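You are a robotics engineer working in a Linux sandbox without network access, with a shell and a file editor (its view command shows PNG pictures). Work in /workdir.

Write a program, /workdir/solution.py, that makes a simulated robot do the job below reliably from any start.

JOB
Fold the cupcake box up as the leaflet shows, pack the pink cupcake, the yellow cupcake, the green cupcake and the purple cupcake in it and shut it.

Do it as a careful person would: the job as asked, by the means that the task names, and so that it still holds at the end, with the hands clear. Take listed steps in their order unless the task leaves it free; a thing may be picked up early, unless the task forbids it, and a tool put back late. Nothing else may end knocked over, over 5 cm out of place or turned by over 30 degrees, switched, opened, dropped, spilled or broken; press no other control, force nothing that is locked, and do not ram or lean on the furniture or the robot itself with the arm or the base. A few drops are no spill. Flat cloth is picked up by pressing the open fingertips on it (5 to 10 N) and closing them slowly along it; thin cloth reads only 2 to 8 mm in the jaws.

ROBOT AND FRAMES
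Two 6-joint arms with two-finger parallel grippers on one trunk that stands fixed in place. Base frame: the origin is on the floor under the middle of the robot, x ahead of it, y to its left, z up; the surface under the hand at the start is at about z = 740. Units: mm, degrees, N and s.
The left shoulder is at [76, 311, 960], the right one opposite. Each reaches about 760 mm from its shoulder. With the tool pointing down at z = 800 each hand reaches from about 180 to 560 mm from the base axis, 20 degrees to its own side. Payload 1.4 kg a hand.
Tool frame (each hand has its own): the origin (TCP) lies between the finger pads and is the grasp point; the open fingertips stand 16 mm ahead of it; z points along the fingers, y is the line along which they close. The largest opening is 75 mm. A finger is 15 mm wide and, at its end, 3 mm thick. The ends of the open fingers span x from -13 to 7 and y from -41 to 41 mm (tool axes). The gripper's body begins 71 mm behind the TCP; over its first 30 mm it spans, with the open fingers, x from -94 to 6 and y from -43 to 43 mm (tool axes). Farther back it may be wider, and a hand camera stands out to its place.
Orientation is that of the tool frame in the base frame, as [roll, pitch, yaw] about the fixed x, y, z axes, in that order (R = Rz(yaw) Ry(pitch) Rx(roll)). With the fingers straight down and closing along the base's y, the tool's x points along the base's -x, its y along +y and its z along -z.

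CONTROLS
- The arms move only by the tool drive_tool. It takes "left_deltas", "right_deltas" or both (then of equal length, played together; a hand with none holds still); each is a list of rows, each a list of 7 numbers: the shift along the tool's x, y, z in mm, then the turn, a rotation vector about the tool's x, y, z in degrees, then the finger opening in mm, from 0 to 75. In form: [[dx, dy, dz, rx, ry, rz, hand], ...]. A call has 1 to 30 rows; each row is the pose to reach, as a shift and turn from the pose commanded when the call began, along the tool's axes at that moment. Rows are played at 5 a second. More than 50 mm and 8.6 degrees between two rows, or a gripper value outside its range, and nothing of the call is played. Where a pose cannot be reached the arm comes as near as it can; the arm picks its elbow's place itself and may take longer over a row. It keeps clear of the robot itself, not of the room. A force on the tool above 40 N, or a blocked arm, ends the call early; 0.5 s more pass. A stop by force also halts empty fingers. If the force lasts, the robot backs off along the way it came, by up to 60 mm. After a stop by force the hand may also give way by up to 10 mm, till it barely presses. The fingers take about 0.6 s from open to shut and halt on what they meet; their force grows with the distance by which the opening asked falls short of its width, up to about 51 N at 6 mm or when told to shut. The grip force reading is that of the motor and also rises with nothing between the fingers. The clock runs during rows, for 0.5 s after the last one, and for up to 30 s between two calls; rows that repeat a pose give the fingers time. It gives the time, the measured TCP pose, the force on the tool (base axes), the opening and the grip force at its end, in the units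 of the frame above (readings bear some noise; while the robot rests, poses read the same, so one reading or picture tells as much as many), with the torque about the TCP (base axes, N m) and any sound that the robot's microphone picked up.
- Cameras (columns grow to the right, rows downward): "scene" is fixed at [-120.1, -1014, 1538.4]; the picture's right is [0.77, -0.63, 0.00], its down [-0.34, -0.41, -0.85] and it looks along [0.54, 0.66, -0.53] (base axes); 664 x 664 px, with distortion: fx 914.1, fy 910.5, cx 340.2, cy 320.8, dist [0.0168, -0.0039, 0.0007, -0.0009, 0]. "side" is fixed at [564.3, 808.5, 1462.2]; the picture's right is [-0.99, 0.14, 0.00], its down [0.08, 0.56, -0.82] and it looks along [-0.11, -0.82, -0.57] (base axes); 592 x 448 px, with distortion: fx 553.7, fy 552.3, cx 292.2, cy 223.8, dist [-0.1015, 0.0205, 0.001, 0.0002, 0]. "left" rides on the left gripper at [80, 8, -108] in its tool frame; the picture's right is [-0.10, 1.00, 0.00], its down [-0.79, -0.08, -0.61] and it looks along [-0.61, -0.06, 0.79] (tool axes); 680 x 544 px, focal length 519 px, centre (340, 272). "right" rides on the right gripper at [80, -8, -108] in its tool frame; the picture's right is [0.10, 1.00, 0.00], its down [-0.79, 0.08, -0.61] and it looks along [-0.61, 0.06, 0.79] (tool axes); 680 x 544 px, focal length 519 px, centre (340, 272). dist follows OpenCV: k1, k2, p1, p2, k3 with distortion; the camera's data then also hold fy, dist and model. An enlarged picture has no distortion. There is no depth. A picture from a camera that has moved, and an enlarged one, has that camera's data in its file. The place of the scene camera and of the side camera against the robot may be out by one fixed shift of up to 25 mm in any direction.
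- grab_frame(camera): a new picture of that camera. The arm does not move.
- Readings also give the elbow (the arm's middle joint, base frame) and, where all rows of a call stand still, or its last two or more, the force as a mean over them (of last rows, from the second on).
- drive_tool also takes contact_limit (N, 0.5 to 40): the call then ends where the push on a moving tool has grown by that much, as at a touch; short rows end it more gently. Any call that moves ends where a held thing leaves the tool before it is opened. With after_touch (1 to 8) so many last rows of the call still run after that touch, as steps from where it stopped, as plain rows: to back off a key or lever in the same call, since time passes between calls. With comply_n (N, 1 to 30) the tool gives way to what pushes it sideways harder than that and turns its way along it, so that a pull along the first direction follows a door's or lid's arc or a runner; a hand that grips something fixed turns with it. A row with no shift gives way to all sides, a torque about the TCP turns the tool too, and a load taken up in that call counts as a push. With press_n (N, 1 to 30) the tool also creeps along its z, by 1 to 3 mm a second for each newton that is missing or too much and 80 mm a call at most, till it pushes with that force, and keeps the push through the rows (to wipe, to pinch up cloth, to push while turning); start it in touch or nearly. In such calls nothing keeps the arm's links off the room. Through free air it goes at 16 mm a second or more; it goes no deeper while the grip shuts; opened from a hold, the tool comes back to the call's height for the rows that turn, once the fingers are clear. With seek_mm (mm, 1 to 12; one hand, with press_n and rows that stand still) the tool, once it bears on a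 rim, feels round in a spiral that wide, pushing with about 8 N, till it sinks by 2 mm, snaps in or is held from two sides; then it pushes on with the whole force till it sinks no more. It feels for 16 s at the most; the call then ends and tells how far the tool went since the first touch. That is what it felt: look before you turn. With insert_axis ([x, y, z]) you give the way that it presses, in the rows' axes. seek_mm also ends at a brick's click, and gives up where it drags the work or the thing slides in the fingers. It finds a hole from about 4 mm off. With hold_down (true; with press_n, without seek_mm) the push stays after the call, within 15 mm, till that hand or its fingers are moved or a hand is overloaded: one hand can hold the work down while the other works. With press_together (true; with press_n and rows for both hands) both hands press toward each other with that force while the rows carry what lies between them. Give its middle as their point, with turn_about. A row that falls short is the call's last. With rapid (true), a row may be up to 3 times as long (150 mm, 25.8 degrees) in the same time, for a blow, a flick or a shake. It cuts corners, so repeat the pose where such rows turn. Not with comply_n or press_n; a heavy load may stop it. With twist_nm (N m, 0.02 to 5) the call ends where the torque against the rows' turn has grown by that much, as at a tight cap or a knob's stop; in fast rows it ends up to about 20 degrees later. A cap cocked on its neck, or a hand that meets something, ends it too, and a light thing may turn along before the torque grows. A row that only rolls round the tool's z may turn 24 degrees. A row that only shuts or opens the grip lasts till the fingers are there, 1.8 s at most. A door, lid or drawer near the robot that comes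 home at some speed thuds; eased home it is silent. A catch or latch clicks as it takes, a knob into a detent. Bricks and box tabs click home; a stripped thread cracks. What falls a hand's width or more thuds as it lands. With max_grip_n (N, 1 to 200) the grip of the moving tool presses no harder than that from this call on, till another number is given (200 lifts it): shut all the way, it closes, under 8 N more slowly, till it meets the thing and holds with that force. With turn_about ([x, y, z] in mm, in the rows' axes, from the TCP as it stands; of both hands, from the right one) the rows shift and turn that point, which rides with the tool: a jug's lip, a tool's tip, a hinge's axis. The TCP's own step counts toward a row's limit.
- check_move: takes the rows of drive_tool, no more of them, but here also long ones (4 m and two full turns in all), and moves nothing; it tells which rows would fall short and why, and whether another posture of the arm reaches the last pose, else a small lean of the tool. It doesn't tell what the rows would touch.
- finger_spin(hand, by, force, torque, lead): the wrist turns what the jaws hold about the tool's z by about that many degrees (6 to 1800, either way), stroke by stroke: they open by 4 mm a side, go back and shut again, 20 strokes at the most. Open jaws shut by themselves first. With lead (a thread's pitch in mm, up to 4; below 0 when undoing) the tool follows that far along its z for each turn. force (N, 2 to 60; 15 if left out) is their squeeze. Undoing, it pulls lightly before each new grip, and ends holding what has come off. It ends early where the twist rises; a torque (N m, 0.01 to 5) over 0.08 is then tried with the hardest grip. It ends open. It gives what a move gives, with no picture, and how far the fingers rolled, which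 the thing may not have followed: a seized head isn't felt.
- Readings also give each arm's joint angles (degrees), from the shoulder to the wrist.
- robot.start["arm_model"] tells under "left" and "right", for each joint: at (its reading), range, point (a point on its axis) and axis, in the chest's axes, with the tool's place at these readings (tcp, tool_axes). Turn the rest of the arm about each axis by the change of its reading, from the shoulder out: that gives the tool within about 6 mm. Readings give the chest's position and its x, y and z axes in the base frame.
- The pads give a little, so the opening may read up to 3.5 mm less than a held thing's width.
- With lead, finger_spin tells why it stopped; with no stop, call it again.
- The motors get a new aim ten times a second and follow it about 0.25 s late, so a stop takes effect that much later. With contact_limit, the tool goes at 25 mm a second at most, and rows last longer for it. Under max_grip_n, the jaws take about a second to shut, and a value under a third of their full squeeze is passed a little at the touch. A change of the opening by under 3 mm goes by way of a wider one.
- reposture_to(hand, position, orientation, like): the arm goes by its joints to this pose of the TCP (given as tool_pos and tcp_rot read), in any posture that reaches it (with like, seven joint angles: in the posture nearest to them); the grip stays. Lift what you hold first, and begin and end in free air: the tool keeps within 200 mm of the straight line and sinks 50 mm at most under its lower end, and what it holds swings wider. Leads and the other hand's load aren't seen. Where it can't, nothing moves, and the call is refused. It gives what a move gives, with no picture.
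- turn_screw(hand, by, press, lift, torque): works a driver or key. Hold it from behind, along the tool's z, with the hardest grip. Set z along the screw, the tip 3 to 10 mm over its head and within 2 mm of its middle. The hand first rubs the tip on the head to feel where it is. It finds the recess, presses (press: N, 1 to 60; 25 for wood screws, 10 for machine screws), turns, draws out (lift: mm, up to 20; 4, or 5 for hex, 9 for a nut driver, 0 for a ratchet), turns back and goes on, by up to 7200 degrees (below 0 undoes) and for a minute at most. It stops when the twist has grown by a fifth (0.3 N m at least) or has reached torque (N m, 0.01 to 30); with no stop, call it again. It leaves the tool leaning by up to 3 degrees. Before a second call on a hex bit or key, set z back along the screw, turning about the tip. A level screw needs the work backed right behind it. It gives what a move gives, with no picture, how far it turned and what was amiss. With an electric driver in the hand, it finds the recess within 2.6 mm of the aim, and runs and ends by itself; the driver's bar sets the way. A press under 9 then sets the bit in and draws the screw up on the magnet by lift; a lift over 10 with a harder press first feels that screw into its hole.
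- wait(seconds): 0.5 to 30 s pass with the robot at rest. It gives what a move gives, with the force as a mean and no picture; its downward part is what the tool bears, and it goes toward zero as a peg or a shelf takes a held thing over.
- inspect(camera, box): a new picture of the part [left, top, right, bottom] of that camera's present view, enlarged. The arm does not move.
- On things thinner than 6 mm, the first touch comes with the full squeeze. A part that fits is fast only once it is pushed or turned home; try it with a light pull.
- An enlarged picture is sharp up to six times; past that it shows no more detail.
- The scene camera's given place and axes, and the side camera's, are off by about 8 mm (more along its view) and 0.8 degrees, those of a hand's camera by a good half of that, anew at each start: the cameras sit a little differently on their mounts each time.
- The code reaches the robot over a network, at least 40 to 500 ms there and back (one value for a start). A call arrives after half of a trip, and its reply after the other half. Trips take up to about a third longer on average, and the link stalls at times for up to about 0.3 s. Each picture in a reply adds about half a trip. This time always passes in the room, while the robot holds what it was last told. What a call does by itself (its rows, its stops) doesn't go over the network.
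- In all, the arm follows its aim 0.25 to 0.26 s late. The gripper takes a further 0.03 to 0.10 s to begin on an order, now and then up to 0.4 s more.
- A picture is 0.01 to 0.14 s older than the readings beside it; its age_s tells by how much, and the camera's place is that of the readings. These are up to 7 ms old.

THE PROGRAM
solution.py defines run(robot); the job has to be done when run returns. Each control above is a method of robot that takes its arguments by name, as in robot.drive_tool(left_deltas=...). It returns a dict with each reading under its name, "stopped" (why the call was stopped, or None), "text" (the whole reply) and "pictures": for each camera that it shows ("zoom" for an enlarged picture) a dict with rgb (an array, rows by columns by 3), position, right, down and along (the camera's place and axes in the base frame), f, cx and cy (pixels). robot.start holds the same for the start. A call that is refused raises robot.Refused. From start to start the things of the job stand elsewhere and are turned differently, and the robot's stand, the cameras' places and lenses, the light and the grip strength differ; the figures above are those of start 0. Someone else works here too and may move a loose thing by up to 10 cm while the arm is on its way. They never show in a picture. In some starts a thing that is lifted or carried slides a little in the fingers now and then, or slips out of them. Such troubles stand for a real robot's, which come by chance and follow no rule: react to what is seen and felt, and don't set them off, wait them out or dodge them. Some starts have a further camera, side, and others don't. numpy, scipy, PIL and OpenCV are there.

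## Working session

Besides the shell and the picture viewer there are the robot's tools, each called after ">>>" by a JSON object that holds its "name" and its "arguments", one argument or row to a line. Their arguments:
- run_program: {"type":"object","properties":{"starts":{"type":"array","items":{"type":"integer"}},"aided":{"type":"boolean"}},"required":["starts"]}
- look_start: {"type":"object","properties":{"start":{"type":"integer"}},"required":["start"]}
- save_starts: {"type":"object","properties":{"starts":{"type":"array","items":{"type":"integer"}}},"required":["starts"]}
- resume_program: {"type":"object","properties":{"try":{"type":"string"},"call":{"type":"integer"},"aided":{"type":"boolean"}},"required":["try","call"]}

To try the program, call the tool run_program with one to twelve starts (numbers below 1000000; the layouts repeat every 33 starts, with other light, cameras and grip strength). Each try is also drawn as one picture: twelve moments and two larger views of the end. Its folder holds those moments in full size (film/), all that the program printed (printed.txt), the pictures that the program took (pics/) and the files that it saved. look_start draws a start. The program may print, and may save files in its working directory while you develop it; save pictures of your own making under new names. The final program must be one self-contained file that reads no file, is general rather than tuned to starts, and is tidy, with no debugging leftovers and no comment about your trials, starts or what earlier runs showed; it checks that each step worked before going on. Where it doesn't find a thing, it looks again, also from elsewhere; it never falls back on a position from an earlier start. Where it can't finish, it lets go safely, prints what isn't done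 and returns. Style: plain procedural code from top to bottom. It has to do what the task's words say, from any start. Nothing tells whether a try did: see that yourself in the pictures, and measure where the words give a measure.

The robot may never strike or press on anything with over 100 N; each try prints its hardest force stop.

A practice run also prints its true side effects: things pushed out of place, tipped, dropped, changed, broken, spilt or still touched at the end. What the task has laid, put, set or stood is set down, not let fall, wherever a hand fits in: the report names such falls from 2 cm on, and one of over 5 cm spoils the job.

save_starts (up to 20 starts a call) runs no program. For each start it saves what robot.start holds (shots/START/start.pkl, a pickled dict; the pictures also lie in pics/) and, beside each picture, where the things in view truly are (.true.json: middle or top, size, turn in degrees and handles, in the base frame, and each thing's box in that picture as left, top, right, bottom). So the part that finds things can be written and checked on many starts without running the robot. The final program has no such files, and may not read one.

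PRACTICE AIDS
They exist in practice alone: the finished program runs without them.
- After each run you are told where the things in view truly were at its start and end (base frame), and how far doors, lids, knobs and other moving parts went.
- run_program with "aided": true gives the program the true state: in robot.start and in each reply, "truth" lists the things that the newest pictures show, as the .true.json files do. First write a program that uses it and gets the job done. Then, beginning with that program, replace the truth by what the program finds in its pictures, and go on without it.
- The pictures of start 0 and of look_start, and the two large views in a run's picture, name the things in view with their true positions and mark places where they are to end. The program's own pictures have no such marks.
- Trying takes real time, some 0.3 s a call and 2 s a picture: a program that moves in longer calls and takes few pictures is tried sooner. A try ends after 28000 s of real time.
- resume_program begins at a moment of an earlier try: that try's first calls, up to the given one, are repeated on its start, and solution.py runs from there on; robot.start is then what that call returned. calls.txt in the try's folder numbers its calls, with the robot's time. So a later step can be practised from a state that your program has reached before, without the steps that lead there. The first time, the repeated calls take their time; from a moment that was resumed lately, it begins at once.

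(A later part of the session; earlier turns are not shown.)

```bash
cd /workdir && cat src/e_plan.py src/f_cake.py
```

```text
# ---------------------------------------------------------------- choosing where and how to work

# A motion is a list of phases, a phase a list of steps, all in the frame of the box's base.
# A task is a list of the motions that one hand could do, or two such lists: the worker's and the helper's.

BOX = {"place": None, "angles": {}, "clicks": 0, "aside": set(), "goal": np.zeros(3), "shunned": [], "forked": None, "squeezed": [], "upright": set(),
       "worked": {}, "held": set(), "loading": False}


def stacked(motions):
    rows = [[s for phase in motion for s in phase] for motion in motions]
    return [np.array([[s[i] for s in row] for row in rows]) for i in range(4)] + [sum(map(len, motions[0][:5]))]


def room_around(balls, cakes=None):
    """How far an arm's balls are from the table, the things that stand about and the cupcakes."""
    height = balls[..., 2] - TABLE_Z
    room = np.minimum(height, map_value("tall", balls) + 0.4 * height - 20.0)
    for cake in CAKES.values() if cakes is None else cakes:
        room = np.minimum(room, np.linalg.norm(balls - cake - UP * CAKE, axis=-1) - CAKE)
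    return room - RADII


def ease(hand, stack, B, cakes=None):
    """For each motion, how far it stays from all that limits the arm, and the balls of the arm along it."""
    T, force = B @ stack[0], stack[2] @ B[:3, :3].T
    q = joints_at(hand, T)
    margin = np.minimum(q - LOW, HIGH - q).min((-1, -2))
    margin = np.minimum(margin, (q[..., 2].min(-1) - 26.0) / 2)
    balls = np.zeros((len(q), 2 * q.shape[1], len(RADII), 3))
    near = margin > 0
    if near.any():
        q, bend = q[near], give(hand, (T[near], stack[1][near], force[near], stack[3][near]))
        lead = np.linalg.norm((chain(hand, q + bend)[0] - chain(hand, q)[0])[..., :3, 3], axis=-1).max(-1)
        support = np.where(force[near][..., 2] < -6.5, map_value("table", tip_of(T[near])), 99.0).min(-1)
        q = np.concatenate([q, q + bend - ARM[hand]["offsets"]], 1)
        balls[near] = arm_balls(hand, q)
        room = room_around(balls[near][:, :T.shape[1]], cakes)
        strain = np.abs(bend).max((-1, -2))
        margins = [joint_margin(hand, q).min(-1), room.min((-1, -2)), 4.0 * (15.0 - strain), (116.0 - lead) / 2, support - 12.0]
        margin[near] = np.min(margins, axis=0).clip(max=16.0) - 0.1 * strain
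    return margin, balls[:, np.arange(balls.shape[1]) % T.shape[1] < stack[4]]


def best_way(stacks, B, workers):
    """The margin, the worker and the motion of each hand that suit a task best with the box at B."""
    best = (-99.0, None, None)
    for worker in workers:
        margin, balls = ease(worker, stacks[0], B)
        if len(stacks) == 1 or margin.max() <= max(best[0], 0.0):
            best = max(best, (margin.max() - 50.0 * (len(stacks) - 1), worker, [margin.argmax()]), key=lambda way: way[0])
            continue
        other, other_balls = ease(OTHER[worker], stacks[1], B)
        rows, columns = (np.flatnonzero(margins > max(best[0], 0.0)) for margins in (margin, other))
        if len(columns):
            hopes = np.minimum.outer(margin[rows], other[columns])
            hopes = np.minimum(hopes, arms_gap(balls[rows, ::7], other_balls[columns, 4:5]) / 3.0 - 10.0)
            for k in np.argsort(-hopes, axis=None)[:40]:
                i, j = rows[k // len(columns)], columns[k % len(columns)]
                if hopes.flat[k] > max(best[0], 0.0):
                    gap = arms_gap(balls[i:i + 1], other_balls[j:j + 1]).min() / 3.0 - 10.0
                    best = max(best, (min(hopes.flat[k], gap), worker, [i, j]), key=lambda way: way[0])
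    return best


def box_points(angles, names=PANELS):
    return np.vstack([apply(folded(name, angles), PANELS[name]["outline"]) for name in names])


def laid(points, places):
    """Where points of the box lie on the table, for each of these places."""
    spots = (points[:, 0] + 1j * points[:, 1]) * np.exp(1j * np.radians(places[..., 2:])) + places[..., :1] + 1j * places[..., 1:2]
    return np.stack([spots.real, spots.imag], -1)


def off_the_robot(*states):
    """A test of places: whether the box, in each of these states, keeps off the robot's shoulder plate."""
    points = np.vstack([apply(move, box_points(angles)) for move, angles in states])
    return lambda places: laid(points[points[:, 2] > 75.0], places)[..., 0].min(-1, initial=999.0) > 192.0


def box_room(places, resting=np.zeros((0, 3))):
    """For each place, how far the box is from other things, and it and the resting points from the table's edge."""
    outline = np.vstack([box_points(BOX["angles"]), [[x, y, 0] for x in (-72, 0, 72) for y in range(-50, 100, 40)],
                         apply(folded("lid", BOX["angles"]), [[x, y, 0] for x in (-72, 0, 72) for y in range(150, 300, 40)])])
    points = laid(outline, places)
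    reach = 570.0 - np.hypot(places[..., 0] - 60.0, np.abs(places[..., 1]) - 300.0)
    clear = map_value("tall", points)
    for cake in (spot for colour, spot in CAKES.items() if not packed(colour)):
        clear = np.minimum(clear, np.hypot(points[..., 0] - cake[0], points[..., 1] - cake[1]) - CAKE)
    return np.min([clear.min(-1) - 15.0, (points[..., 0] - 130.0 - 55.0 * (outline[:, 2] > 80.0)).min(-1), reach,
                   map_value("table", laid(np.vstack([resting, [[-30, -20, 0], [30, -20, 0], [0, 110, 0]]]), places)).min(-1) - 10.0], axis=0)


GRID_CORNER, GRID_STEP = np.array([240.0, -480.0, 0.0]), np.array([40.0, 40.0, 15.0])
GRID = np.indices((11, 22, 24)).transpose(1, 2, 3, 0) * GRID_STEP + GRID_CORNER


def hold_room(places):
    """For each place, how well a hand reaches a wall to carry the box by; with two walls or none, one way is always there."""
    if len(walls_to_hold()) != 1:
        return 30.0
    grips = np.array([motion[2][0][0] for motion in wall_motions(walls_to_hold(), (-35, 35), [np.eye(4)] * 2)])
    frames = np.array([place_pose(place) for place in places.reshape(-1, 3)]).reshape(places.shape[:-1] + (4, 4))
    angles = (joints_at(hand, frames @ grip) for hand in SIDE for grip in grips)
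    return np.max([np.minimum(q - LOW - [0, 0, 40, 0, 0, 0], HIGH - q).min(-1) for q in angles], axis=0) - 8.0


def way_between(a, b):
    way = b - a
    way[..., 2] = wrap(way[..., 2])
    return way


def way_length(a, b):
    return np.linalg.norm(way_between(a, b) * [1, 1, 3], axis=-1)


def leg_lengths(room, starts, end):
    """The length of the straight way from each start to the end; endless where the box has no room on it, or less than at first."""
    cells = (starts[:, None] + way_between(starts, end)[:, None] * np.linspace(0.0, 1.0, 13)[:, None] - GRID_CORNER) / GRID_STEP
    cells[..., 2] %= room.shape[2] - 1
    rooms = ndimage.map_coordinates(room, np.moveaxis(cells, -1, 0), order=1, mode="nearest")
    return np.where(rooms.min(1) >= np.minimum(rooms[:, 0] - 2.0, 0.0), way_length(starts, end) + 150.0, np.inf)


def open_ways():
    """The room for the box at each place of the grid, and corners with the shortest way there: its length and the corner before."""
    room = np.minimum(box_room(GRID), hold_room(GRID)).clip(max=30.0)
    corners = np.vstack([BOX["place"], GRID[room > 2.0][::1 + (room > 2.0).sum() // 450]])
    room = np.concatenate([room, room[..., :1]], -1)
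    legs = np.column_stack([leg_lengths(room, corners, corner) for corner in corners])
    return (room, corners, *dijkstra(legs, indices=0, return_predecessors=True))


def way_to(goal, room, corners, lengths, before):
    """The length of the shortest way on which the box can slide to the goal, and the places where it turns off or ends."""
    lengths = lengths + leg_lengths(room, corners, goal)
    way, i = [goal], lengths.argmin()
    while i > 0:
        way, i = [corners[i], *way], before[i]
    return lengths.min(), way


def best_place(tasks, resting, suits=()):
    """The merit of the best place, a near one where each of these tasks is easy, and the way there; None if there is none."""
    here = BOX["place"]
    stacks = [[stacked(motions) for motions in task] for task in tasks]
    places = np.vstack([here, GRID[box_room(GRID, resting) > 0]])
    costs = way_length(here, places) / 120.0 + 2.0
    costs[0] = 0.0 if box_room(here, resting) > -10 else 50.0
    for place in BOX["shunned"]:
        costs += 12.0 * (way_length(places, place) < 70.0)
    if not walls_to_hold():
        costs[1:] += np.maximum(np.linalg.norm(places[1:, :2] - WORK[:2], axis=1) - 80.0, 0.0) / 15.0
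        costs += np.maximum(np.abs(way_between(here, places)[:, 2]) - 8.0, 0.0) ** 0.5
    for test in suits:
        costs += 50.0 * ~test(places)
    best, ways = (-30.0, None), open_ways()
    for i in np.argsort(costs):
        if 12.0 - costs[i] < best[0]:
            break
        length, way = way_to(places[i], *ways) if i else (150.0, [])
        cost, merit = costs[i] + (length - 150.0 - way_length(here, places[i])) / 200.0, 12.0
        for stack in stacks:
            if merit - cost > best[0] and merit > 2.0:
                merit = min(merit, best_way(stack, place_pose(places[i]), SIDE)[0])
        if merit > 2.0 and merit - cost > best[0]:
            best = (merit - cost, way)
    return best


def cost_of(task):
    """How hard a task is with the box where it is, or a short way off."""
    stacks = [stacked(motions) for motions in task]
    shifts = np.array([[0, 0, 0], [0, 0, 30], [0, 0, -30], [0, 0, 60], [0, 0, -60]])
    places = [BOX["place"]] + [np.r_[WORK[:2], BOX["place"][2]] + change for change in shifts]
    return next((i for i, place in enumerate(places) if best_way(stacks, place_pose(place), SIDE)[0] > 4.0), len(places))


def prepare(task, workers=SIDE):
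    """The worker and the motions, in the robot's frame, for a task with the box where it is."""
    B = place_pose(BOX["place"])
    margin, worker, chosen = best_way([stacked(motions) for motions in task], B, workers)
    log("   way", worker, [int(i) for i in chosen or []], "margin %.0f" % margin)
    if margin < 0:
        raise Trouble("the box is out of reach")
    return (worker, *([moved(B, phase) for phase in motions[i]] for motions, i in zip(task, chosen)))


# ---------------------------------------------------------------- the cupcakes

SLOTS = np.array([[x, y, CARD] for y in (39.0, -25.0) for x in (-32.0, 32.0)])
SLANTS = (0, 12, 24, 35, 44, 50, 53, 55)
RELEASE = 54.0
WORK = np.array([400.0, -100.0, TABLE_Z])  # about where both arms reach the box


def packed(colour):
    return np.abs(apply(inverse(place_pose(BOX["place"])), CAKES[colour])[:2]).max() < 66.0


def other_cakes(colour):
    return [spot for other, spot in CAKES.items() if other != colour]


def cake_centre(slant):
    """Where in the tool's frame a cupcake is held: nearer the tips if the hand must stretch for it."""
    return np.array([-3.0, 0.0, 6.0] if slant < 40 else [-6.0, 0.0, 8.0])


def backed_off(T, distance, opening):
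    """A grasp's pose some way back: above it or, for a wide open hand that stretches far, along its fingers."""
    return step(shift(distance * (-T[:3, 2] if opening == OPEN and T[2, 2] > -0.76 else UP)) @ T, opening)


def cake_motions(point, slant, opening):
    """Ways down to a cupcake that stands at the point, with the jaws level round its widest part."""
    motions = []
    for camera in map(heading, range(0, 360, 10)):
        T = tool(NO_FORCE, -camera * sin(slant) - UP * cos(slant), camera)
        T = shift(point + UP * (20.0 if slant < 40 else 25.0) - apply(T, cake_centre(slant))) @ T
        motions.append([[backed_off(T, distance, opening) for distance in (60.0, 30.0, 0.0)]])
    return motions


def best_grasp(hand, point, slant, opening, others):
    """The margin and the tool pose that suit a cupcake at the point best, between the box and the others."""
    B = place_pose(BOX["place"])
    motions = cake_motions(apply(inverse(B), point), slant, opening)
    gaps = clearance(motions, [box_state()], cakes=[apply(inverse(B), other) for other in others])
    margins = np.minimum(ease(hand, stacked(motions), B, others)[0], 3.0 * gaps + 3.0)
    return margins.max(), B @ motions[margins.argmax()][0][-1][0]


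def best_transfer(start, goal, others):
    """The margin, the hand and the slant for taking a cupcake from start to goal."""
    ways = [(min(best_grasp(hand, start, slant, OPEN, others)[0], best_grasp(hand, goal, slant, RELEASE, others)[0], 12.0), hand, slant)
            for hand in SIDE for slant in SLANTS]
    return max(ways, key=lambda way: way[0] - 0.05 * way[2])


def cake_route(hand, start, end, others):
    """Tool poses that carry a cupcake low over the table, rising only to pass the box and the other cupcakes."""
    a, b = joints_at(hand, start), joints_at(hand, end)
    tops = np.vstack([apply(place_pose(BOX["place"]) @ folded(name, BOX["angles"]), points) for name, (points, _) in EDGES.items()]
                     + [other + UP * 2.0 * CAKE for other in others])
    radii, poses = np.r_[RADII[:len(HULL) - 1], CAKE][:, None], []
    for share in np.linspace(0.0, 1.0, 2 + int(np.abs((b - a) * [4, 3, 2, 1, 1, 1]).max() / 8.0)):
        T = ARM[hand]["base"] @ chain(hand, a + (b - a) * share)[0]
        balls = apply(T, np.vstack([HULL[:-1], cake_centre(0)]))[:, None]
        near = np.linalg.norm((tops - balls)[..., :2], axis=-1) < radii + 55.0
        poses.append(shift(UP * (np.where(near, tops[:, 2], TABLE_Z) + radii + 14.0 - balls[..., 2]).max()) @ T)
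    return poses


def spot_cake(robot, colour):
    """Looks for a cupcake from the resting hands and the fixed cameras, and then with the hands aimed elsewhere."""
    for target in ([*CAKES.get(colour, X * 450.0)[:2], TABLE_Z], [450, 250, TABLE_Z], [450, -250, TABLE_Z], [600, 0, TABLE_Z], [300, 0, TABLE_Z]):
        for hand in SIDE:
            park(robot, hand, np.array(target, float))
        spot = find_cake([grab(robot, camera) for camera in CAMERAS], colour)
        if spot is not None:
            CAKES[colour] = spot
            return
    raise Trouble("the %s cupcake is not to be seen" % colour)


def cake_offset(robot, hand, colour):
    """How far a cupcake is from where it should be, as a hand's camera sees it; None if it does not.

    A camera that looks almost level tells only a small offset across its line of sight."""
    view = grab(robot, hand)
    spot = find_cake([view], colour)
    if spot is None:
        return None
    miss, sight = spot - CAKES[colour], unit(spot + UP * FROSTING_HEIGHT - view["C"][:3, 3])
    if sight[2] < -0.65:
        return miss
    sideways = unit(np.cross(UP, sight))
    return sideways * (miss @ sideways) if np.linalg.norm(np.cross(miss, sight)) < 14.0 else None


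def hover(robot, colour, goal, others):
    """Brings a hand over a cupcake till its camera shows it under the fingers. Returns the hand and its poses to pick and put."""
    for _ in range(4):
        margin, hand, slant = best_transfer(CAKES[colour], goal, others)
        log("   transfer", colour, CAKES[colour], goal, hand, slant, "margin %.0f" % margin)
        if margin < -5.5:
            raise Trouble("the %s cupcake is out of reach" % colour)
        pick = best_grasp(hand, CAKES[colour], slant, OPEN, others)[1]
        make_way(robot, OTHER[hand])
        travel(robot, hand, backed_off(pick, 60.0, OPEN))
        arrive(robot, hand)
        miss = cake_offset(robot, hand, colour); log("      miss", miss)
        if miss is not None and np.linalg.norm(miss) < 12.0:
            return hand, shift(miss) @ pick, best_grasp(hand, goal, slant, RELEASE, others)[1]
        spot_cake(robot, colour); log("      spotted", CAKES[colour])
    raise Trouble("the %s cupcake is not where it seems to be" % colour)


def take_to(robot, hand, poses, put):
    """Carries the held cupcake through these poses and sets it down."""
    for part, pace in ((poses[:1], 0.3), (poses, 0.6), ([shift(UP * 15.0) @ put], 0.3)):
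        if jaw_gap(hand) <= 20.0:
            raise Trouble("the cupcake is not in the hand")
        drive(robot, hand, [step(T, 0.0) for T in part], pace, rest=2); say("over", hand)
    drive(robot, hand, [step(put, 0.0, -UP * 2.0)], 0.12)
    arrive(robot, hand); say("down", hand)
    drive(robot, hand, [step(put, 0.0), step(put, RELEASE)], rest=3)
    drive(robot, hand, [step(shift(UP * 70.0) @ put, RELEASE)], 0.3, max_grip_n=200)


def transfer(robot, colour, goal):
    """Picks a cupcake up and sets it down at the goal."""
    others = other_cakes(colour)
    hand, pick, put = hover(robot, colour, goal, others)
    drive(robot, hand, [backed_off(pick, 50.0, OPEN), step(pick, OPEN)], 0.3)
    arrive(robot, hand); say("at", hand)
    drive(robot, hand, [step(pick, 0.0)], rest=8, max_grip_n=8); say("grip", hand)
    try:
        take_to(robot, hand, cake_route(hand, pick, put, others), put)
    except Trouble:
        if jaw_gap(hand) > 20.0:
            take_to(robot, hand, cake_route(hand, tool_pose(hand), pick, others), pick)
        let_go(robot)
        spot_cake(robot, colour); log("      spotted", CAKES[colour])
        raise
    CAKES[colour] = goal
    miss = cake_offset(robot, hand, colour); log("      set, miss", miss)
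    if miss is None or np.linalg.norm(miss) > 15.0:
        spot_cake(robot, colour); log("      spotted", CAKES[colour])


def suits_packing(places):
    """Whether, at each place, the tray is near the cupcakes' arm and the lid on the far side from them."""
    middle = np.mean([spot for colour, spot in CAKES.items() if not packed(colour)], axis=0)
    hand = "left" if middle[1] > 0 else "right"
    towards = np.degrees(np.arctan2(middle[1] - places[:, 1], middle[0] - places[:, 0]))
    return (np.abs(wrap(towards - places[:, 2] + 90.0)) < 80.0) & (np.linalg.norm(places[:, :2] - shoulder(hand)[:2], axis=1) < 530.0)


def spot_aside(colour):
    """A free spot for a cupcake, easy to reach and far from where the box is folded; None if it stands well enough."""
    def merit(points):
        reach = np.min([np.linalg.norm(points[..., :2] - shoulder(hand)[:2], axis=-1) for hand in SIDE], axis=0)
        return np.linalg.norm((points - WORK)[..., :2], axis=-1).clip(max=460.0) - 1.5 * np.maximum(reach - 520.0, 0.0)

    here, others = CAKES[colour], other_cakes(colour)
    spots = np.column_stack([MAP_POINTS[::5, ::5].reshape(-1, 2), np.full(MAP_POINTS[::5, ::5, 0].size, TABLE_Z)])
    crowd = np.vstack([apply(place_pose(BOX["place"]), box_points(BOX["angles"])), *others])
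    free = (map_value("table", spots) > 45.0) & (map_value("tall", spots) > 70.0) & (spots[:, 0] > 230.0) & (spots[:, 1] * (here[1] - WORK[1]) > 0)
    spots = spots[free & (np.linalg.norm((spots[:, None] - crowd)[..., :2], axis=-1).min(1) > 78.0) & (merit(spots) > merit(here) + 60.0)]
    pick = max(best_grasp(hand, here, slant, OPEN, others)[0] for hand in SIDE for slant in SLANTS)
    for spot in spots[np.argsort(0.05 * np.linalg.norm(spots - here, axis=1) - merit(spots))][:120:4]:
        if best_transfer(here, spot, others)[0] > min(3.0, pick - 1.0):
            return spot
    return None
```

```bash
cd /workdir && sed -n 1,270p src/f_act.py
```

```text
# ---------------------------------------------------------------- motions at the box

GRIPS = [(slant, camera) for slant in (-22, -10, 5, 20, 35) for camera in (1, -1)]
LENGTH = {name: float(((panel["outline"] - panel["crease"]) @ panel["out"]).max()) for name, panel in PANELS.items()}


BOUNDS = {name: (panel["outline"].min(0) - UP * CARD / 2, panel["outline"].max(0) + UP * CARD / 2) for name, panel in PANELS.items()}
# Balls (tool x, y from the pad, z, radius) that cover a finger.
BLADE = np.array([[x, thick / 2, z, radius] for z, thick, radius in ((10, 4, 5), (0, 5, 5), (-10, 6, 5), (-20, 9, 6), (-31, 13, 7), (-44, 18, 9), (-60, 24, 12))
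                  for x in np.linspace(6.5 - radius, z - 22.5 + 1.4 * radius, 2 + (10 - z) // 15)])


def box_state(move=np.eye(4), **changes):
    return move, {**BOX["angles"], **changes}


def clearance(motions, states, touched=(), phases=slice(None), cakes=()):
    """How far the hand keeps off the cakes and off the box in each of its states; the fingers may meet the touched panels."""
    T, opening = stacked([motion[phases] for motion in motions])[:2]
    fingers = [(BLADE[:, :3] + Y * opening[..., None, None] / 2) * [1, side, 1] for side in (1, -1)]
    body = np.broadcast_to(HULL[:-1], opening.shape + HULL[:-1].shape)
    points = np.concatenate([body, *fingers], -2) @ np.swapaxes(T[..., :3, :3], -1, -2) + T[..., None, :3, 3]
    radii = np.r_[RADII[:len(HULL) - 1], BLADE[:, 3], BLADE[:, 3]]
    gaps = np.full(len(motions), 99.0)
    for cake in cakes:
        gaps = np.minimum(gaps, (np.linalg.norm(points - cake - UP * CAKE, axis=-1) - radii - CAKE).min((1, 2)))
    for move, angles in states:
        for name, (low, high) in BOUNDS.items():
            frame = move @ folded(name, angles)
            local = apply(inverse(frame), points)
            gap = np.linalg.norm(np.maximum(np.maximum(low - local, local - high), 0.0), axis=-1) - radii
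            lying = frame[2, 2] > 0.98 and apply(frame, high)[2] < 15.0
            gaps = np.minimum(gaps, gap[..., :len(HULL) - 1 if lying or name in touched else None].min((1, 2)))
    return gaps


def clear_of(motions, *states_and_limits):
    """The motions that keep off the box, or else those that come nearest to it."""
    gaps = clearance(motions, *states_and_limits)
    log("   best gap %.0f" % gaps.max()) if gaps.max() < 0 else None
    return [motion for motion, gap in zip(motions, gaps) if gap >= min(5.0, gaps.max() - 2.0)]


def crease_frame(name, angles=None):
    """A frame on a panel's crease: x is the way out when the panel lies flat, z the way that it folds."""
    panel = PANELS[name]
    frame = pose(np.stack([panel["out"], -panel["axis"], UP], 1), panel["crease"])
    return folded(panel["parent"], angles or BOX["angles"]) @ frame


def framed(frame, motion):
    return [moved(frame, phase) for phase in motion]


def ray(angle):
    return X * cos(angle) + UP * sin(angle)


def finger_step(point, lean, grip, opening, force=NO_FORCE, finger=1):
    """A step, in a crease's frame, with the end of the outer (1) or inner (-1) finger's pad at the point.

    The tool leans outwards; grip gives its slant along the crease, towards its camera, and the camera's side."""
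    back, (slant, camera) = ray(90.0 - lean), grip
    T = tool(point + back * 6.5 * abs(sin(slant)), -back * cos(slant) - Y * camera * sin(slant), Y * camera)
    sign = finger * np.sign(T[0, 1])
    return step(shift(-sign * opening / 2 * T[:3, 1]) @ T, opening, force, sign)


def rest_after(angle):
    """About where a crease springs back to after it was folded this far."""
    return 0.56 * angle - 6.0


def fold_motion(length, angle, top, grip):
    """Slips a finger under a raised flap, pinches it and turns it about its crease."""
    lean = float(np.clip(70.0 - angle, 90.0 - top, 45.0))
    back, level = ray(90.0 - lean), 90.0 - lean
    clearance = np.clip(length * sin(angle) / 3.0 - 1.0, 1.5, 4.0)
    held = min(20.0, (length * sin(angle) - 3.0 * sin(lean) - clearance) / cos(lean) / cos(level - angle))

    def fork(opening, offset=NO_FORCE):
        point = length * ray(angle) + 1.5 * ray(angle - 90.0) - back * held * cos(level - angle)
        return finger_step(point + offset, lean, grip, opening)

    def pinch(a, opening=0.0, force=0.0, lift=0.0):
        return finger_step((length - held) * ray(a) + opening / 2 * ray(a - 90.0) + UP * lift, 90.0 - a, grip, opening, -UP * force)

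    rest = rest_after(top) + 10.0
    return [[fork(30.0, X * 22.0 + back * 50.0 + UP * 5.0), fork(30.0, X * 22.0 + back * 12.0)],
            [fork(30.0, X * 22.0), fork(30.0, -X)],
            [fork(opening) for opening in (24.0, 18.0, 13.0, 9.0, 5.0, 0.0)],
            [pinch(a, force=4.0) for a in np.linspace(level, top, 5)],
            [pinch((top + rest) / 2, force=1.0), pinch(rest), pinch(rest, 36.0), pinch(rest, 36.0, lift=50.0)]]


def fold_task(name, top):
    frame = crease_frame(name) @ shift(-X * 6.0)
    motions = [framed(frame, fold_motion(LENGTH[name], BOX["angles"][name], top, grip)) for grip in GRIPS[:8]]
    return [clear_of(motions, [box_state(**{name: 0.0})])]


def straddle(grip, height, lean, opening, inside, force=NO_FORCE):
    """A step with the jaws astride the front wall, the inner finger this far inside it."""
    return finger_step(np.array([-inside - 3.0, 0.0, height]) + 3.0 * ray(-lean), lean, grip, opening, force, -1)


def seat_phases(grip):
    """The jaws close on both front walls; then they hold lightly and slide down, which puts the tabs into their slots."""
    return [[straddle(grip, 17.0, 0.0, 25.0, 23.5, -UP * 3.0), straddle(grip, 19.0, 0.0, 0.0, 3.3, -UP * 2.0)],
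            [straddle(grip, 12.0, 0.0, 0.0, 3.3, -UP * 12.0), straddle(grip, 12.0, 0.0, 0.0, 3.3)],
            [straddle(grip, 12.0, 0.0, 25.0, 15.8), straddle(grip, 15.0, 0.0, OPEN, 60.0), straddle(grip, 90.0, 0.0, OPEN, 60.0)]]


def roll_motion(angle, bent, grip):
    """Stands the front wall up and rolls the inner wall over the ears.

    While the two are in line, the inner finger does it; if the inner wall is bent over, the outer one stands the wall up."""
    def push(point, lean, opening, force=NO_FORCE):
        return finger_step(point + 3.0 * ray(-lean), lean, grip, opening, force, -1)

    def under(a, offset=NO_FORCE, force=0.0):
        return push(112.0 * ray(a) + 3.5 * ray(a - 90.0) - held * ray(40.0) + offset, 50.0, 0.0, force * ray(a + 90.0))

    def behind(a, offset=NO_FORCE, force=0.0, radius=42.0, lean=46.0, opening=OPEN):
        return finger_step(radius * ray(a) + 1.5 * ray(a - 90.0) + offset, lean, grip, opening, force * ray(a + 105.0))

    held = min(22.0, (112.0 * sin(angle) - 8.0) / sin(40.0))
    down = [straddle(grip, *state, -UP * 6.0 - X) for state in ((48.0, 25.0, 46.0, 38.0), (35.0, 12.0, 42.0, 38.0), (16.0, 0.0, 42.0, 39.0))]
    if not bent:
        start = [[under(angle, X * 25.0 + ray(40.0) * 40.0 + UP * 20.0)], [under(angle, X * 25.0), under(angle, -X * 2.0)]]
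        work = [under(a, force=2.5) for a in np.linspace(angle, max(angle, 40.0), 3)[1:]]
        work += [push(92.0 * ray(a) + 1.5 * ray(a - 90.0), lean, opening, 2.5 * ray(a + 90.0))
                 for a, lean, opening in ((56.0, 46.0, 0.0), (73.0, 42.0, 0.0), (90.0, 42.0, 45.0))]
        work += [push(np.array([-3.0, 0.0, 55.0]) + 38.0 * ray(a), 42.0, opening, 3.5 * ray(a + 90.0) - X)
                 for a, opening in ((120.0, 50.0), (150.0, 55.0), (178.0, 60.0))]
    else:
        start = [[behind(angle, X * 10.0 + ray(44.0) * 70.0)], [behind(angle, X * 9.0), behind(angle)]]
        work = [behind((angle + 90.0) / 2, force=3.0), behind(90.0, force=6.0)]
        work += [behind(90.0, NO_FORCE, 6.0, *state) for state in ((42.0, 30.0, 48.0), (31.0, 20.0, 44.0), (23.0, 8.0, 42.0))]
        down = down[-1:]
    return [*start, [], work, [], down, *seat_phases(grip)]


def roll_task():
    angles = BOX["angles"]
    bent = angles["rim"] + angles["inner"] >= 45.0 and angles["front"] >= 35.0
    places = [(0, 120), (0, 170)] if bent else [(x, y) for x in (-30, 0, 30) for y in (18, 28, 38)]
    return [[framed(crease_frame("front"), roll_motion(angles["front"], bent, grip)) for grip in GRIPS[2:8]],
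            clear_of([motion for x, y in places for motion in press_motions([x, y, CARD], -UP * 18.0, 0.35)], [box_state()])]


def seat_task():
    return [[framed(crease_frame("front"), [[straddle(grip, 90.0, 0.0, 60.0, 45.0)], [straddle(grip, 40.0, 0.0, 60.0, 45.0)], [], [], [],
                                            [straddle(grip, 18.0, 0.0, 50.0, 40.0)], *seat_phases(grip)]) for grip in GRIPS[2:8]]]


def squeeze_motion(length, angle, top, grip):
    """Folds a standing wall over: the inner finger holds the floor down while the outer one closes on the wall and presses it."""
    inside = min(69.0 - length * cos(angle), 62.0)
    top = min(top, 125.0 + math.degrees(math.asin(min(1.0, (inside - 8.0) * cos(35.0) / length))))

    def thumb(lean, opening, offset=NO_FORCE, force=0.0):
        return finger_step(np.array([-inside, 0.0, CARD / 2]) + offset, -lean, grip, opening, -UP * force - X * 5.5 * (opening < 45.0), -1)

    def gap(a, lean):
        if a < 90.0 + lean:
            return (inside + length * cos(a)) * cos(lean) + length * sin(a) * sin(lean) + 1.5
        return (inside * sin(a) + 1.5 - 1.5 * cos(a)) / sin(a - lean)

    leans = {a: min(np.interp(a, [min(angle, 70.0), 112.0], [0.0, 35.0]), bearing([inside + 0.78 * length * cos(a), 0.78 * length * sin(a)]))
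             for a in np.linspace(angle, top, 10)}
    return [[thumb(0.0, OPEN, X * 6.0 + UP * (length + 25.0)), thumb(0.0, OPEN, X * 6.0 + UP * 14.0)],
            [thumb(0.0, OPEN, UP * 8.0 - X * 2.0), thumb(0.0, OPEN, -UP * 5.0), thumb(0.0, OPEN, force=18.0)], [],
            [thumb(lean, min(OPEN, gap(a, lean) - 1.5), force=18.0) for a, lean in leans.items()],
            [thumb(35.0, 50.0, force=13.0), thumb(10.0, OPEN, force=10.0), thumb(5.0, OPEN), thumb(5.0, OPEN, X * 15.0 + UP * (length + 25.0))]]


def squeeze_task(name, top):
    """Folds a side wall or a wing over. A lid that is off the table is pressed down flat on the way."""
    flat = {"back": 0.0, "lid": 0.0}
    frame = crease_frame(name, flat)
    motions = [framed(frame, squeeze_motion(LENGTH[name], BOX["angles"][name], top, grip)) for grip in GRIPS[2:]]
    return [clear_of(motions, [box_state(**flat, **{name: 0.0})])]


def pinch_pose(point, way, slant, camera):
    """The tool reaching along way over a flat panel's edge, with its tips at the point and a finger on either face."""
    return tool(point, rot(UP * slant * camera) @ way, np.cross(UP, way) * camera)


def pinch_motion(poses, back=(), opening=40.0, aside=0.0, force=NO_FORCE):
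    """Pinches a panel with the tool at the first pose, takes it through the rest (with a force) and back, and lets go.

    While it is free, the panel's edge stands aside along the tool's y."""
    first, last = (T @ shift(Y * aside) for T in (poses[0], [*poses, *back][-1]))
    return [[step(first @ shift(-UP * 50.0), opening)], [step(first, opening)], [step(poses[0], 0.0)],
            [step(T, 0.0, force * i / (len(poses) - 1)) for i, T in enumerate(poses)][1:],
            [step(T, 0.0) for T in back] + [step(last, opening), step(last @ shift(-UP * 50.0), opening)]]


def wall_motion(wall, along, grip, moves, angles, undo, force):
    """Takes a standing wall by its top, and the box through these moves with the wall at these angles."""
    poses = [M @ folded(wall, {**BOX["angles"], wall: a}) @ wall_pinch(wall, along, *grip) for M, a in zip(moves, angles)]
    aside = apply(inverse(poses[0]) @ folded(wall, BOX["angles"]), tip_of(wall_pinch(wall, along, *grip, 5.0)))[1]
    return pinch_motion(poses, poses[::-1] if undo else (), aside=aside, force=force)


def wall_pinch(name, along, slant, camera, depth=20.0):
    panel = PANELS[name]
    middle = panel["crease"] + UP * (3.3 if name == "front" else 0.0)
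    return pinch_pose(middle + panel["out"] * (LENGTH[name] - depth) + np.abs(panel["axis"]) * along, -panel["out"], slant, camera)


def walls_to_hold():
    """The walls by which the box can be taken."""
    angles = BOX["angles"]
    return [name for name in SIDES if 40.0 < angles[name] < 115.0] + ["front"] * (angles["inner"] > 70.0)


def wall_motions(walls, alongs, moves, unfold=0.0, undo=False, force=NO_FORCE):
    motions = []
    for wall in walls:
        angles = (90.0 if wall == "front" else 93.0 if BOX["angles"][wall] > 75.0 else 80.0) - np.linspace(0.0, unfold, len(moves))
        motions += clear_of([wall_motion(wall, along, grip, moves, angles, undo, force) for along in alongs for grip in GRIPS],
                            [box_state()], [wall, "rim", "inner"] + ["left front ear", "right front ear"] * (wall == "front"), slice(3))
    return motions


def press_motions(point, force, along=0.0, leans=(14, 24, 34, 44)):
    """Ways to hold the card down at a point with the shut fingertips; the force leans by a share of the tool's lean."""
    motions = []
    for lean, way in [(0, 0)] + [(lean, way) for lean in leans for way in range(0, 360, 45)]:
        for roll in range(0, 360, 90):
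            T = tool(point, -UP * cos(lean) - heading(way) * sin(lean), heading(way + roll))
            T = shift(UP * (np.abs(T[2, :2]) @ [6.5, 3.0])) @ T
            above = [step(shift(UP * height) @ T, 0.0) for height in (65.0, 35.0, 10.0)]
            push = force + heading(way) * force[2] * sin(lean * along)
            motions.append([above, [step(T, 0.0), step(T, 0.0, push)], [], [], [step(T, 0.0), above[0]]])
    return motions


def drag_motions(moves, points):
    """Ways to slide the flat card through these moves with the shut fingertips pressed on it at one of the points."""
    motions = []
    for point in np.column_stack([points, np.full(len(points), CARD)]):
        path = np.array([apply(move, point) for move in moves])
        pulls = np.gradient(path, axis=0) * 4.0 * (len(path) - 1) / max(np.linalg.norm(np.diff(path, axis=0), axis=1).sum(), 10.0)
        if map_value("table", apply(place_pose(BOX["place"]), path)).min() > 12.0:
            for above, press, _, _, leave in clear_of(press_motions(point, -UP * 7.0, leans=(16, 32)), [box_state()]):
                work = [step(shift(spot - point) @ press[0][0], 0.0, pull - UP * 7.0) for spot, pull in zip(path, pulls)]
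                motions.append([above, press, [], work, moved(shift(path[-1] - point), leave)])
    return motions


def rim_task(y, force):
    """Presses on the rolled wall's top, with the fingertips' long side across it and level, or lower on the inside."""
    motions = press_motions(np.array([0.0, y, 58.0]), -UP * force, leans=(14,))
    return [[motion for motion in motions if abs(motion[1][0][0][1, 0]) > 0.7 and motion[1][0][0][1, 2] < 0.01]]


def hold_flat(name, top, sideways=0.0):
    """Ways to hold a flap on the table, clear of the rest of the box as it is tilted about the flap's crease."""
    panel = PANELS[name]
    point = panel["crease"] + panel["out"] * LENGTH[name] * 0.55 + UP * CARD / 2
    points = [point + [x, -4.0, 0.0] for x in (-58.0, 58.0)] if name == "front" else [point]
    return clear_of([motion for point in points for motion in press_motions(point, -UP * 17.0 - panel["out"] * sideways, 0.35)],
                    tipped(name, top)[1::2])
```

```bash
cd /workdir && sed -n 271,520p src/f_act.py
```

```text
def lift_motion(length, top, grip):
    """Lifts the edge of a flat part, length beyond the crease, by the friction of the shut tips pushing against it."""
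    def at(angle, gap=0.0, height=0.0, push=0.0, down=0.0):
        return finger_step(ray(angle) * (length + 3.0 + gap) + UP * (height - 1.2), -14.0, grip, 0.0, -ray(angle) * push - UP * down)

    arc = [at(a, push=6.5) for a in np.linspace(0.0, top, 8)]
    leave = [at(top * 0.7, push=6.0), at(top * 0.35, push=4.0), at(top * 0.3), at(top * 0.3, 20.0), at(top * 0.3, 20.0, 40.0)]
    return [[at(0.0, 12.0, 50.0)], [at(0.0, 12.0), at(0.0, 12.0, down=5.0), at(0.0, push=8.5, down=5.0)], [], arc, leave]


def lever_task(name, top):
    """Breaks a side wall's crease: one hand holds the wall down, the other lifts the far edge of the flat card."""
    frame = crease_frame(name) @ turn(NO_FORCE, UP * 180.0)
    length = 2.0 * abs(PANELS[name]["crease"][0]) + LENGTH[name]
    return [[framed(frame, lift_motion(length, top, grip)) for grip in GRIPS[:8]],
            hold_flat(name, top, 3.0)]


def tipped(name, top):
    """The states of the box while it is tilted about a flap's crease."""
    panel = PANELS[name]
    return [box_state(turn(panel["crease"], -panel["axis"] * a), **{name: a}) for a in np.linspace(0.0, top, 6)]


def tilt_task(name, top):
    """Breaks a flap's crease: one hand holds the flap down, the other lifts the box by a standing wall."""
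    moves, side = [move for move, _ in tipped(name, top)], name in SIDES
    force = moves[-1][:3, :3] @ (PANELS[name]["out"] * 5.0 + UP * 2.0) * side
    motions = wall_motions(walls_to_hold(), (30, 55) if name == "front" else (-40, 40), moves, 0.7 * top * side, True, force)
    return [motions, hold_flat(name, top)]


def ear_task(name, top):
    """One hand pinches an ear from above and turns it inwards, the other keeps the box from turning along.

    The first time, that end of the box is lifted a little, so that the ear does not catch on the flat wall beside it."""
    panel, angle = PANELS[name], BOX["angles"][name]
    up, lift = PANELS[panel["parent"]]["out"], turn(-panel["out"] * 81.5, panel["axis"] * 3.5 * (angle < 60.0))
    states = [(angle, 0.0), *((a, np.clip(2.0 - a / 45.0, 0.3, 1.0)) for a in np.linspace(angle, top, 8)), ((top + 90.0) / 2, 0.3), (90.0, 0.0)]
    motions = []
    for slant, camera in GRIPS:
        T = pinch_pose(panel["crease"] + panel["out"] * 42.0 + up * 4.0, -up, slant, camera)
        poses = [between(np.eye(4), lift, share) @ folded(name, {panel["parent"]: 94.0, name: a}) @ T for a, share in states]
        motions.append(pinch_motion(poses[:9], poses[9:], 30.0, force=-up * 1.5))
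    places = [(0, 190), (0, 270)] if "front" in name or BOX["angles"]["front"] > 5.0 else [(0, -170), (-50 * up[0], -120), (0, -110)]
    return [clear_of(motions, [box_state()], [name], slice(3, 4)),
            clear_of([motion for x, y in places for motion in press_motions([x, y, CARD], -UP * 10.0)], [box_state()])]


def raise_task(top):
    """Breaks the back wall's crease: one hand holds the tray down, the other lifts the lid by its flap."""
    angles = [*np.linspace(BOX["angles"]["back"], top, 6), top * 0.7, rest_after(top)]
    motions = []
    for grip in GRIPS:
        poses = [folded("flap", {**BOX["angles"], "back": angle}) @ wall_pinch("flap", 0.0, *grip) for angle in angles]
        motions.append(pinch_motion(poses[:6], poses[6:], 30.0))
    return [motions, clear_of([motion for x in (-25, 25) for motion in press_motions([x, -10.0, CARD], -UP * 14.0, 0.35)], [box_state()])]


def lid_point(back, lid, radius, off=0.0):
    """A point off the lid's outer face, in the frame of the back wall's crease."""
    return LENGTH["back"] * ray(back) + radius * ray(back + lid) + (1.5 + off) * ray(back + lid - 90.0)


def lid_step(back, lid, radius, lean, grip, force=0.0, off=0.0):
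    push = force * ray(back + lid + 90.0) - X * 0.5 * (30.0 < lid < 70.0)
    return finger_step(lid_point(back, lid, radius, off) + 3.0 * ray(-lean), lean, grip, 0.0, push, -1)


def bend_motion(back, lid, grip):
    """The shut fingers slip under the lid's end, stand the back wall up against the ears and break the lid's crease."""
    def under(angle, offset=NO_FORCE, force=0.0):
        point = lid_point(angle, lid, LENGTH["lid"] + 1.5) + 7.0 * ray(-50.0) - held * ray(40.0) + offset
        return finger_step(point, 50.0, grip, 0.0, force * ray(angle + 90.0), -1)

    held = min(22.0, (lid_point(back, lid, LENGTH["lid"])[2] - 6.5) / sin(40.0))
    stand = [under(angle, force=0.8) for angle in np.linspace(back, max(back, 42.0 - lid), 3)[1:]]
    stand += [lid_step(*state, 130.0, 48.0, grip, force) for *state, force in ((65.0, lid, 1.0), (88.0, lid, 1.0), (90.0, 14.0, 2.3), (90.0, 26.0, 1.5))]
    leave = [lid_step(*state, 130.0, 50.0, grip, 0.0, off) for *state, off in ((70.0, 16.0, 0.0), (50.0, 10.0, 0.0), (40.0, 6.0, 15.0))]
    return [[under(back, X * 25.0 + ray(40.0) * 40.0 + UP * 30.0)], [under(back, X * 25.0), under(back, -X * 2.0)], [],
            stand, leave + [step(shift(X * 40.0 + UP * 40.0) @ leave[-1][0], 0.0)]]


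def bend_task():
    angles = BOX["angles"]
    holds = [motion for x in (-40, -20, 20, 40) for y in (-30, -15, 0) for motion in press_motions([x, y, CARD], -UP * 16.0, 0.35)]
    return [[framed(crease_frame("back"), bend_motion(angles["back"], angles["lid"], grip)) for grip in GRIPS[:8]],
            clear_of(holds, [box_state(back=90.0, lid=12.0)])]


def tuck_states(flap):
    """The lid's and its flap's angle while the flap is tucked in, and the force that the flap then takes."""
    states = [(61.0, flap), (63.0, (2.0 * flap + 108.0) / 3.0), (65.0, (flap + 216.0) / 3.0), (67.0, 108.0), (74.0, 106.0), (81.0, 104.0)]
    return [(lid, angle, min(5.0, (angle - flap) / 11.0)) for lid, angle in states]


def shut_motion(back, lid, flap, grip):
    """The shut fingers push the lid over; then one stays on it while the other backs the box up against the tucking hand."""
    def astride(angle, forward=0.0, down=1.2, behind=3.5, height=43.0):
        point = lid_point(90.0, angle, 55.0) + X * 2.0
        span = X * behind + UP * height - point
        return finger_step(point, bearing([span[0], -span[2]]), grip, np.linalg.norm(span), -X * forward - UP * down, -1)

    near = lid_step(back, lid, 130.0, 50.0, grip, off=25.0)
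    over = [lid_step(max(back, 62.0), lid + 3.0, 110.0, 50.0, grip, 0.7), lid_step(max(back, 76.0), lid + 10.0, 80.0, 48.0, grip, 0.9),
            lid_step(90.0, max(lid + 10.0, 28.0), 65.0, 45.0, grip, 1.2), lid_step(90.0, max(lid, 56.0), 55.0, 20.0, grip, 1.5)]
    return [[step(shift(X * 30.0 + UP * 50.0) @ near[0], 0.0)], [near, lid_step(back, lid, 130.0, 50.0, grip, off=4.0)],
            over + [astride(57.0, 0.8, 1.2, 16.0, 66.0), astride(58.0, 0.8, 1.2, 14.0), astride(58.0, 0.8)],
            [astride(angle, 0.8 + 0.6 * force * sin(angle + bent - 90.0)) for angle, bent, force in tuck_states(flap)] + [astride(83.0, 0.5, 4.0)],
            [astride(85.0, 0.0, 5.0, 15.0), astride(85.0, 0.0, 0.0, 15.0), step(shift(UP * 60.0) @ astride(85.0, behind=15.0)[0], OPEN)]]


def tuck_motion(flap, grip):
    """The shut fingers back the front wall up while the lid comes over, and then push the lid's flap in behind it."""
    def at(point, force=NO_FORCE):
        return finger_step(point + X * 3.0, 40.0, grip, 0.0, force, -1)

    def on_flap(lid, angle, force=0.0, off=0.0):
        root = X * (LENGTH["lid"] * sin(lid) - 163.0) + UP * (LENGTH["back"] + LENGTH["lid"] * cos(lid))
        return at(root + 30.0 * ray(90.0 - lid - angle) + (1.5 + off) * ray(180.0 - lid - angle), force * ray(-lid - angle))

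    return [[at(X * 40.0 + UP * 100.0), at(X * 15.0 + UP * 42.0)], [at(X * 1.5 + UP * 42.0)],
            [at(X * 45.0 + UP * 50.0), at(X * 55.0 + UP * 150.0), on_flap(58.0, flap, off=18.0)],
            [on_flap(*state) for state in tuck_states(flap)] + [at(X * 3.0 + UP * 70.0)],
            [at(X * 45.0 + UP * 110.0)]]


def shut_task():
    back, lid, flap = (BOX["angles"][name] for name in ("back", "lid", "flap"))
    return [[framed(crease_frame("back"), shut_motion(back, lid, flap, grip)) for grip in GRIPS[:8]],
            [framed(crease_frame("front"), tuck_motion(flap, grip)) for grip in GRIPS[:8]]]


# ---------------------------------------------------------------- carrying the motions out

def hold_still(robot, seconds):
    while seconds >= 0.5:
        robot.wait(seconds=min(seconds, 30.0))
        seconds -= 30.0


def make_way(robot, hand):
    if ARM[hand]["watches"] is None:
        park(robot, hand)


def lowest(T, opening):
    return apply(T, [[x, side * (opening / 2 + y), 16.0] for x in (-6.5, 6.5) for y in (0.0, 3.0) for side in (-1, 1)])[:, 2].min()


def feel_table(robot, hand, target):
    """Touches the table below a step. Returns how much higher the arm's readings put it than it is."""
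    T, opening, _, finger = target
    if map_value("table", tip_of(T)[None])[0] < 25.0:
        return 0.0
    T = shift(UP * (TABLE_Z - lowest(T, opening))) @ T
    drive(robot, hand, [step(shift(UP * 8.0) @ T, opening)], 0.3)
    drive(robot, hand, [step(T, opening, -UP * 5.0, finger)], 0.12, rest=1); log("   felt %.1f" % (lowest(tool_pose(hand), opening) - TABLE_Z))
    return float(np.clip(lowest(tool_pose(hand), opening) - TABLE_Z + 0.7, -6.0, 6.0))


def perform(robot, task, hold=0.0, pace=0.5, early=False, feel=False):
    """Does a task: the worker comes near, takes hold, works and leaves, while the helper, if any, holds the box down.

    With early the helper lets go first; with feel the worker feels for the table before it slips under the card."""
    hand, (above, near, take, work, leave, *alone), *help = prepare(task)
    helper = OTHER[hand]
    make_way(robot, helper)
    if help:
        make_way(robot, hand)
        travel(robot, helper, help[0][0][0])
        drive(robot, helper, help[0][0][1:], 0.6)
        drive(robot, helper, help[0][1], 0.2); say("hold", helper)
    travel(robot, hand, above[0])
    drive(robot, hand, above[1:], 0.6)
    if feel:
        lift = shift(UP * feel_table(robot, hand, near[0]))
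        near, take, work = (moved(lift, phase) for phase in (near, take, work))
    drive(robot, hand, near, 0.18); say("near", hand)
    if take:
        drive(robot, hand, take, 0.2, rest=3); say("take", hand)
    plans = {hand: work, helper: help[0][3]} if help and help[0][3] else {hand: work}
    drive_together(robot, plans, pace, slips=0 if take else 3); say("work", hand, *[helper] * len(help))
    hold_still(robot, hold)
    if early:
        drive(robot, hand, leave[:1], rest=2)
        drive(robot, helper, help[0][4], 0.3)
    drive(robot, hand, leave, 0.5, slips=3); say("left", hand)
    if help and not early:
        drive(robot, helper, help[0][4], 0.3)
    for steps, squeeze in zip(alone, (200, 200, 8, 200)):
        make_way(robot, helper)
        drive(robot, hand, steps, 0.25, rest=4, slips=3, max_grip_n=squeeze); say("alone", hand)
    park(robot, hand)


def shut_lid(robot, task):
    hand, (above, near, over, follow, press), (beside, back_up, reach, tuck, away) = prepare(task)
    helper = OTHER[hand]
    make_way(robot, hand)
    travel(robot, helper, beside[0])
    drive(robot, helper, beside[1:] + back_up, 0.25); say("hold", helper)
    travel(robot, hand, above[0])
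    drive(robot, hand, near + over, 0.22, slips=3); say("over", hand)
    if (tip_of(tool_pose(hand)) - tip_of(over[-1][0]))[2] > 7.5:
        drive(robot, hand, over[-2::-1] + near[::-1], 0.22)
        raise Trouble("the lid does not go down")
    drive(robot, helper, reach, 0.4); say("reach", helper)
    drive_together(robot, {hand: follow, helper: tuck}, 0.15, slips=3); say("tuck", hand, helper)
    drive(robot, helper, away, 0.4)
    drive(robot, hand, press, 0.2, slips=3); say("press", hand)


def carry_tasks(way):
    """Tasks that take the box some of this way, the best first: by a wall that stands, or else by pressing on the card."""
    def slides(part):
        return [inverse(place_pose(here)) @ place_pose(here + part * t) for t in np.linspace(0, 1, 7)]

    here, walls, shares = BOX["place"], walls_to_hold(), (1.0, 0.7, 0.5, 0.3)
    for share in shares if walls else ():
        yield way * share, [wall_motions(walls, (-35, 35), slides(way * share))]
    for share in () if BOX["loading"] else shares:
        moves, straight = slides(way * share), way * share * [1, 1, 0]
        if not walls and abs(way[2] * share) >= 3.0:
            yield way * share, [drag_motions(moves, [(50, -110), (-50, -110), (0, -165)]), drag_motions(moves, [(50, 110), (-50, 110), (0, 200), (0, 275)])]
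            yield way * share, [drag_motions(moves, [(105 * side, y) for y in (-110, 0, 110)]) for side in (-1, 1)]
        if np.linalg.norm(way[:2]) > 25.0 or abs(way[2] * share) < 3.0:
            yield straight, [drag_motions(slides(straight), [(0, 30)])]


def carry(robot, goal, tolerance):
    """Slides the box to a place, in several goes if need be."""
    for goes in range(5):
        way = way_between(BOX["place"], goal)
        if way_length(BOX["place"], goal) < tolerance:
            return
        for part, task in carry_tasks(way):
            if all(task) and best_way([stacked(motions) for motions in task], place_pose(BOX["place"]), SIDE)[0] > 2.0:
                break
        else:
            if goes:
                return
            raise Trouble("the box cannot be moved that way")
        perform(robot, task, pace=0.5 if walls_to_hold() else 0.35)
        BOX["place"] = BOX["place"] + part; wanted = BOX["place"]
        look(robot); log("   carried", len(task), BOX["place"].round(), "for", wanted.round())
        tolerance += 30.0
```

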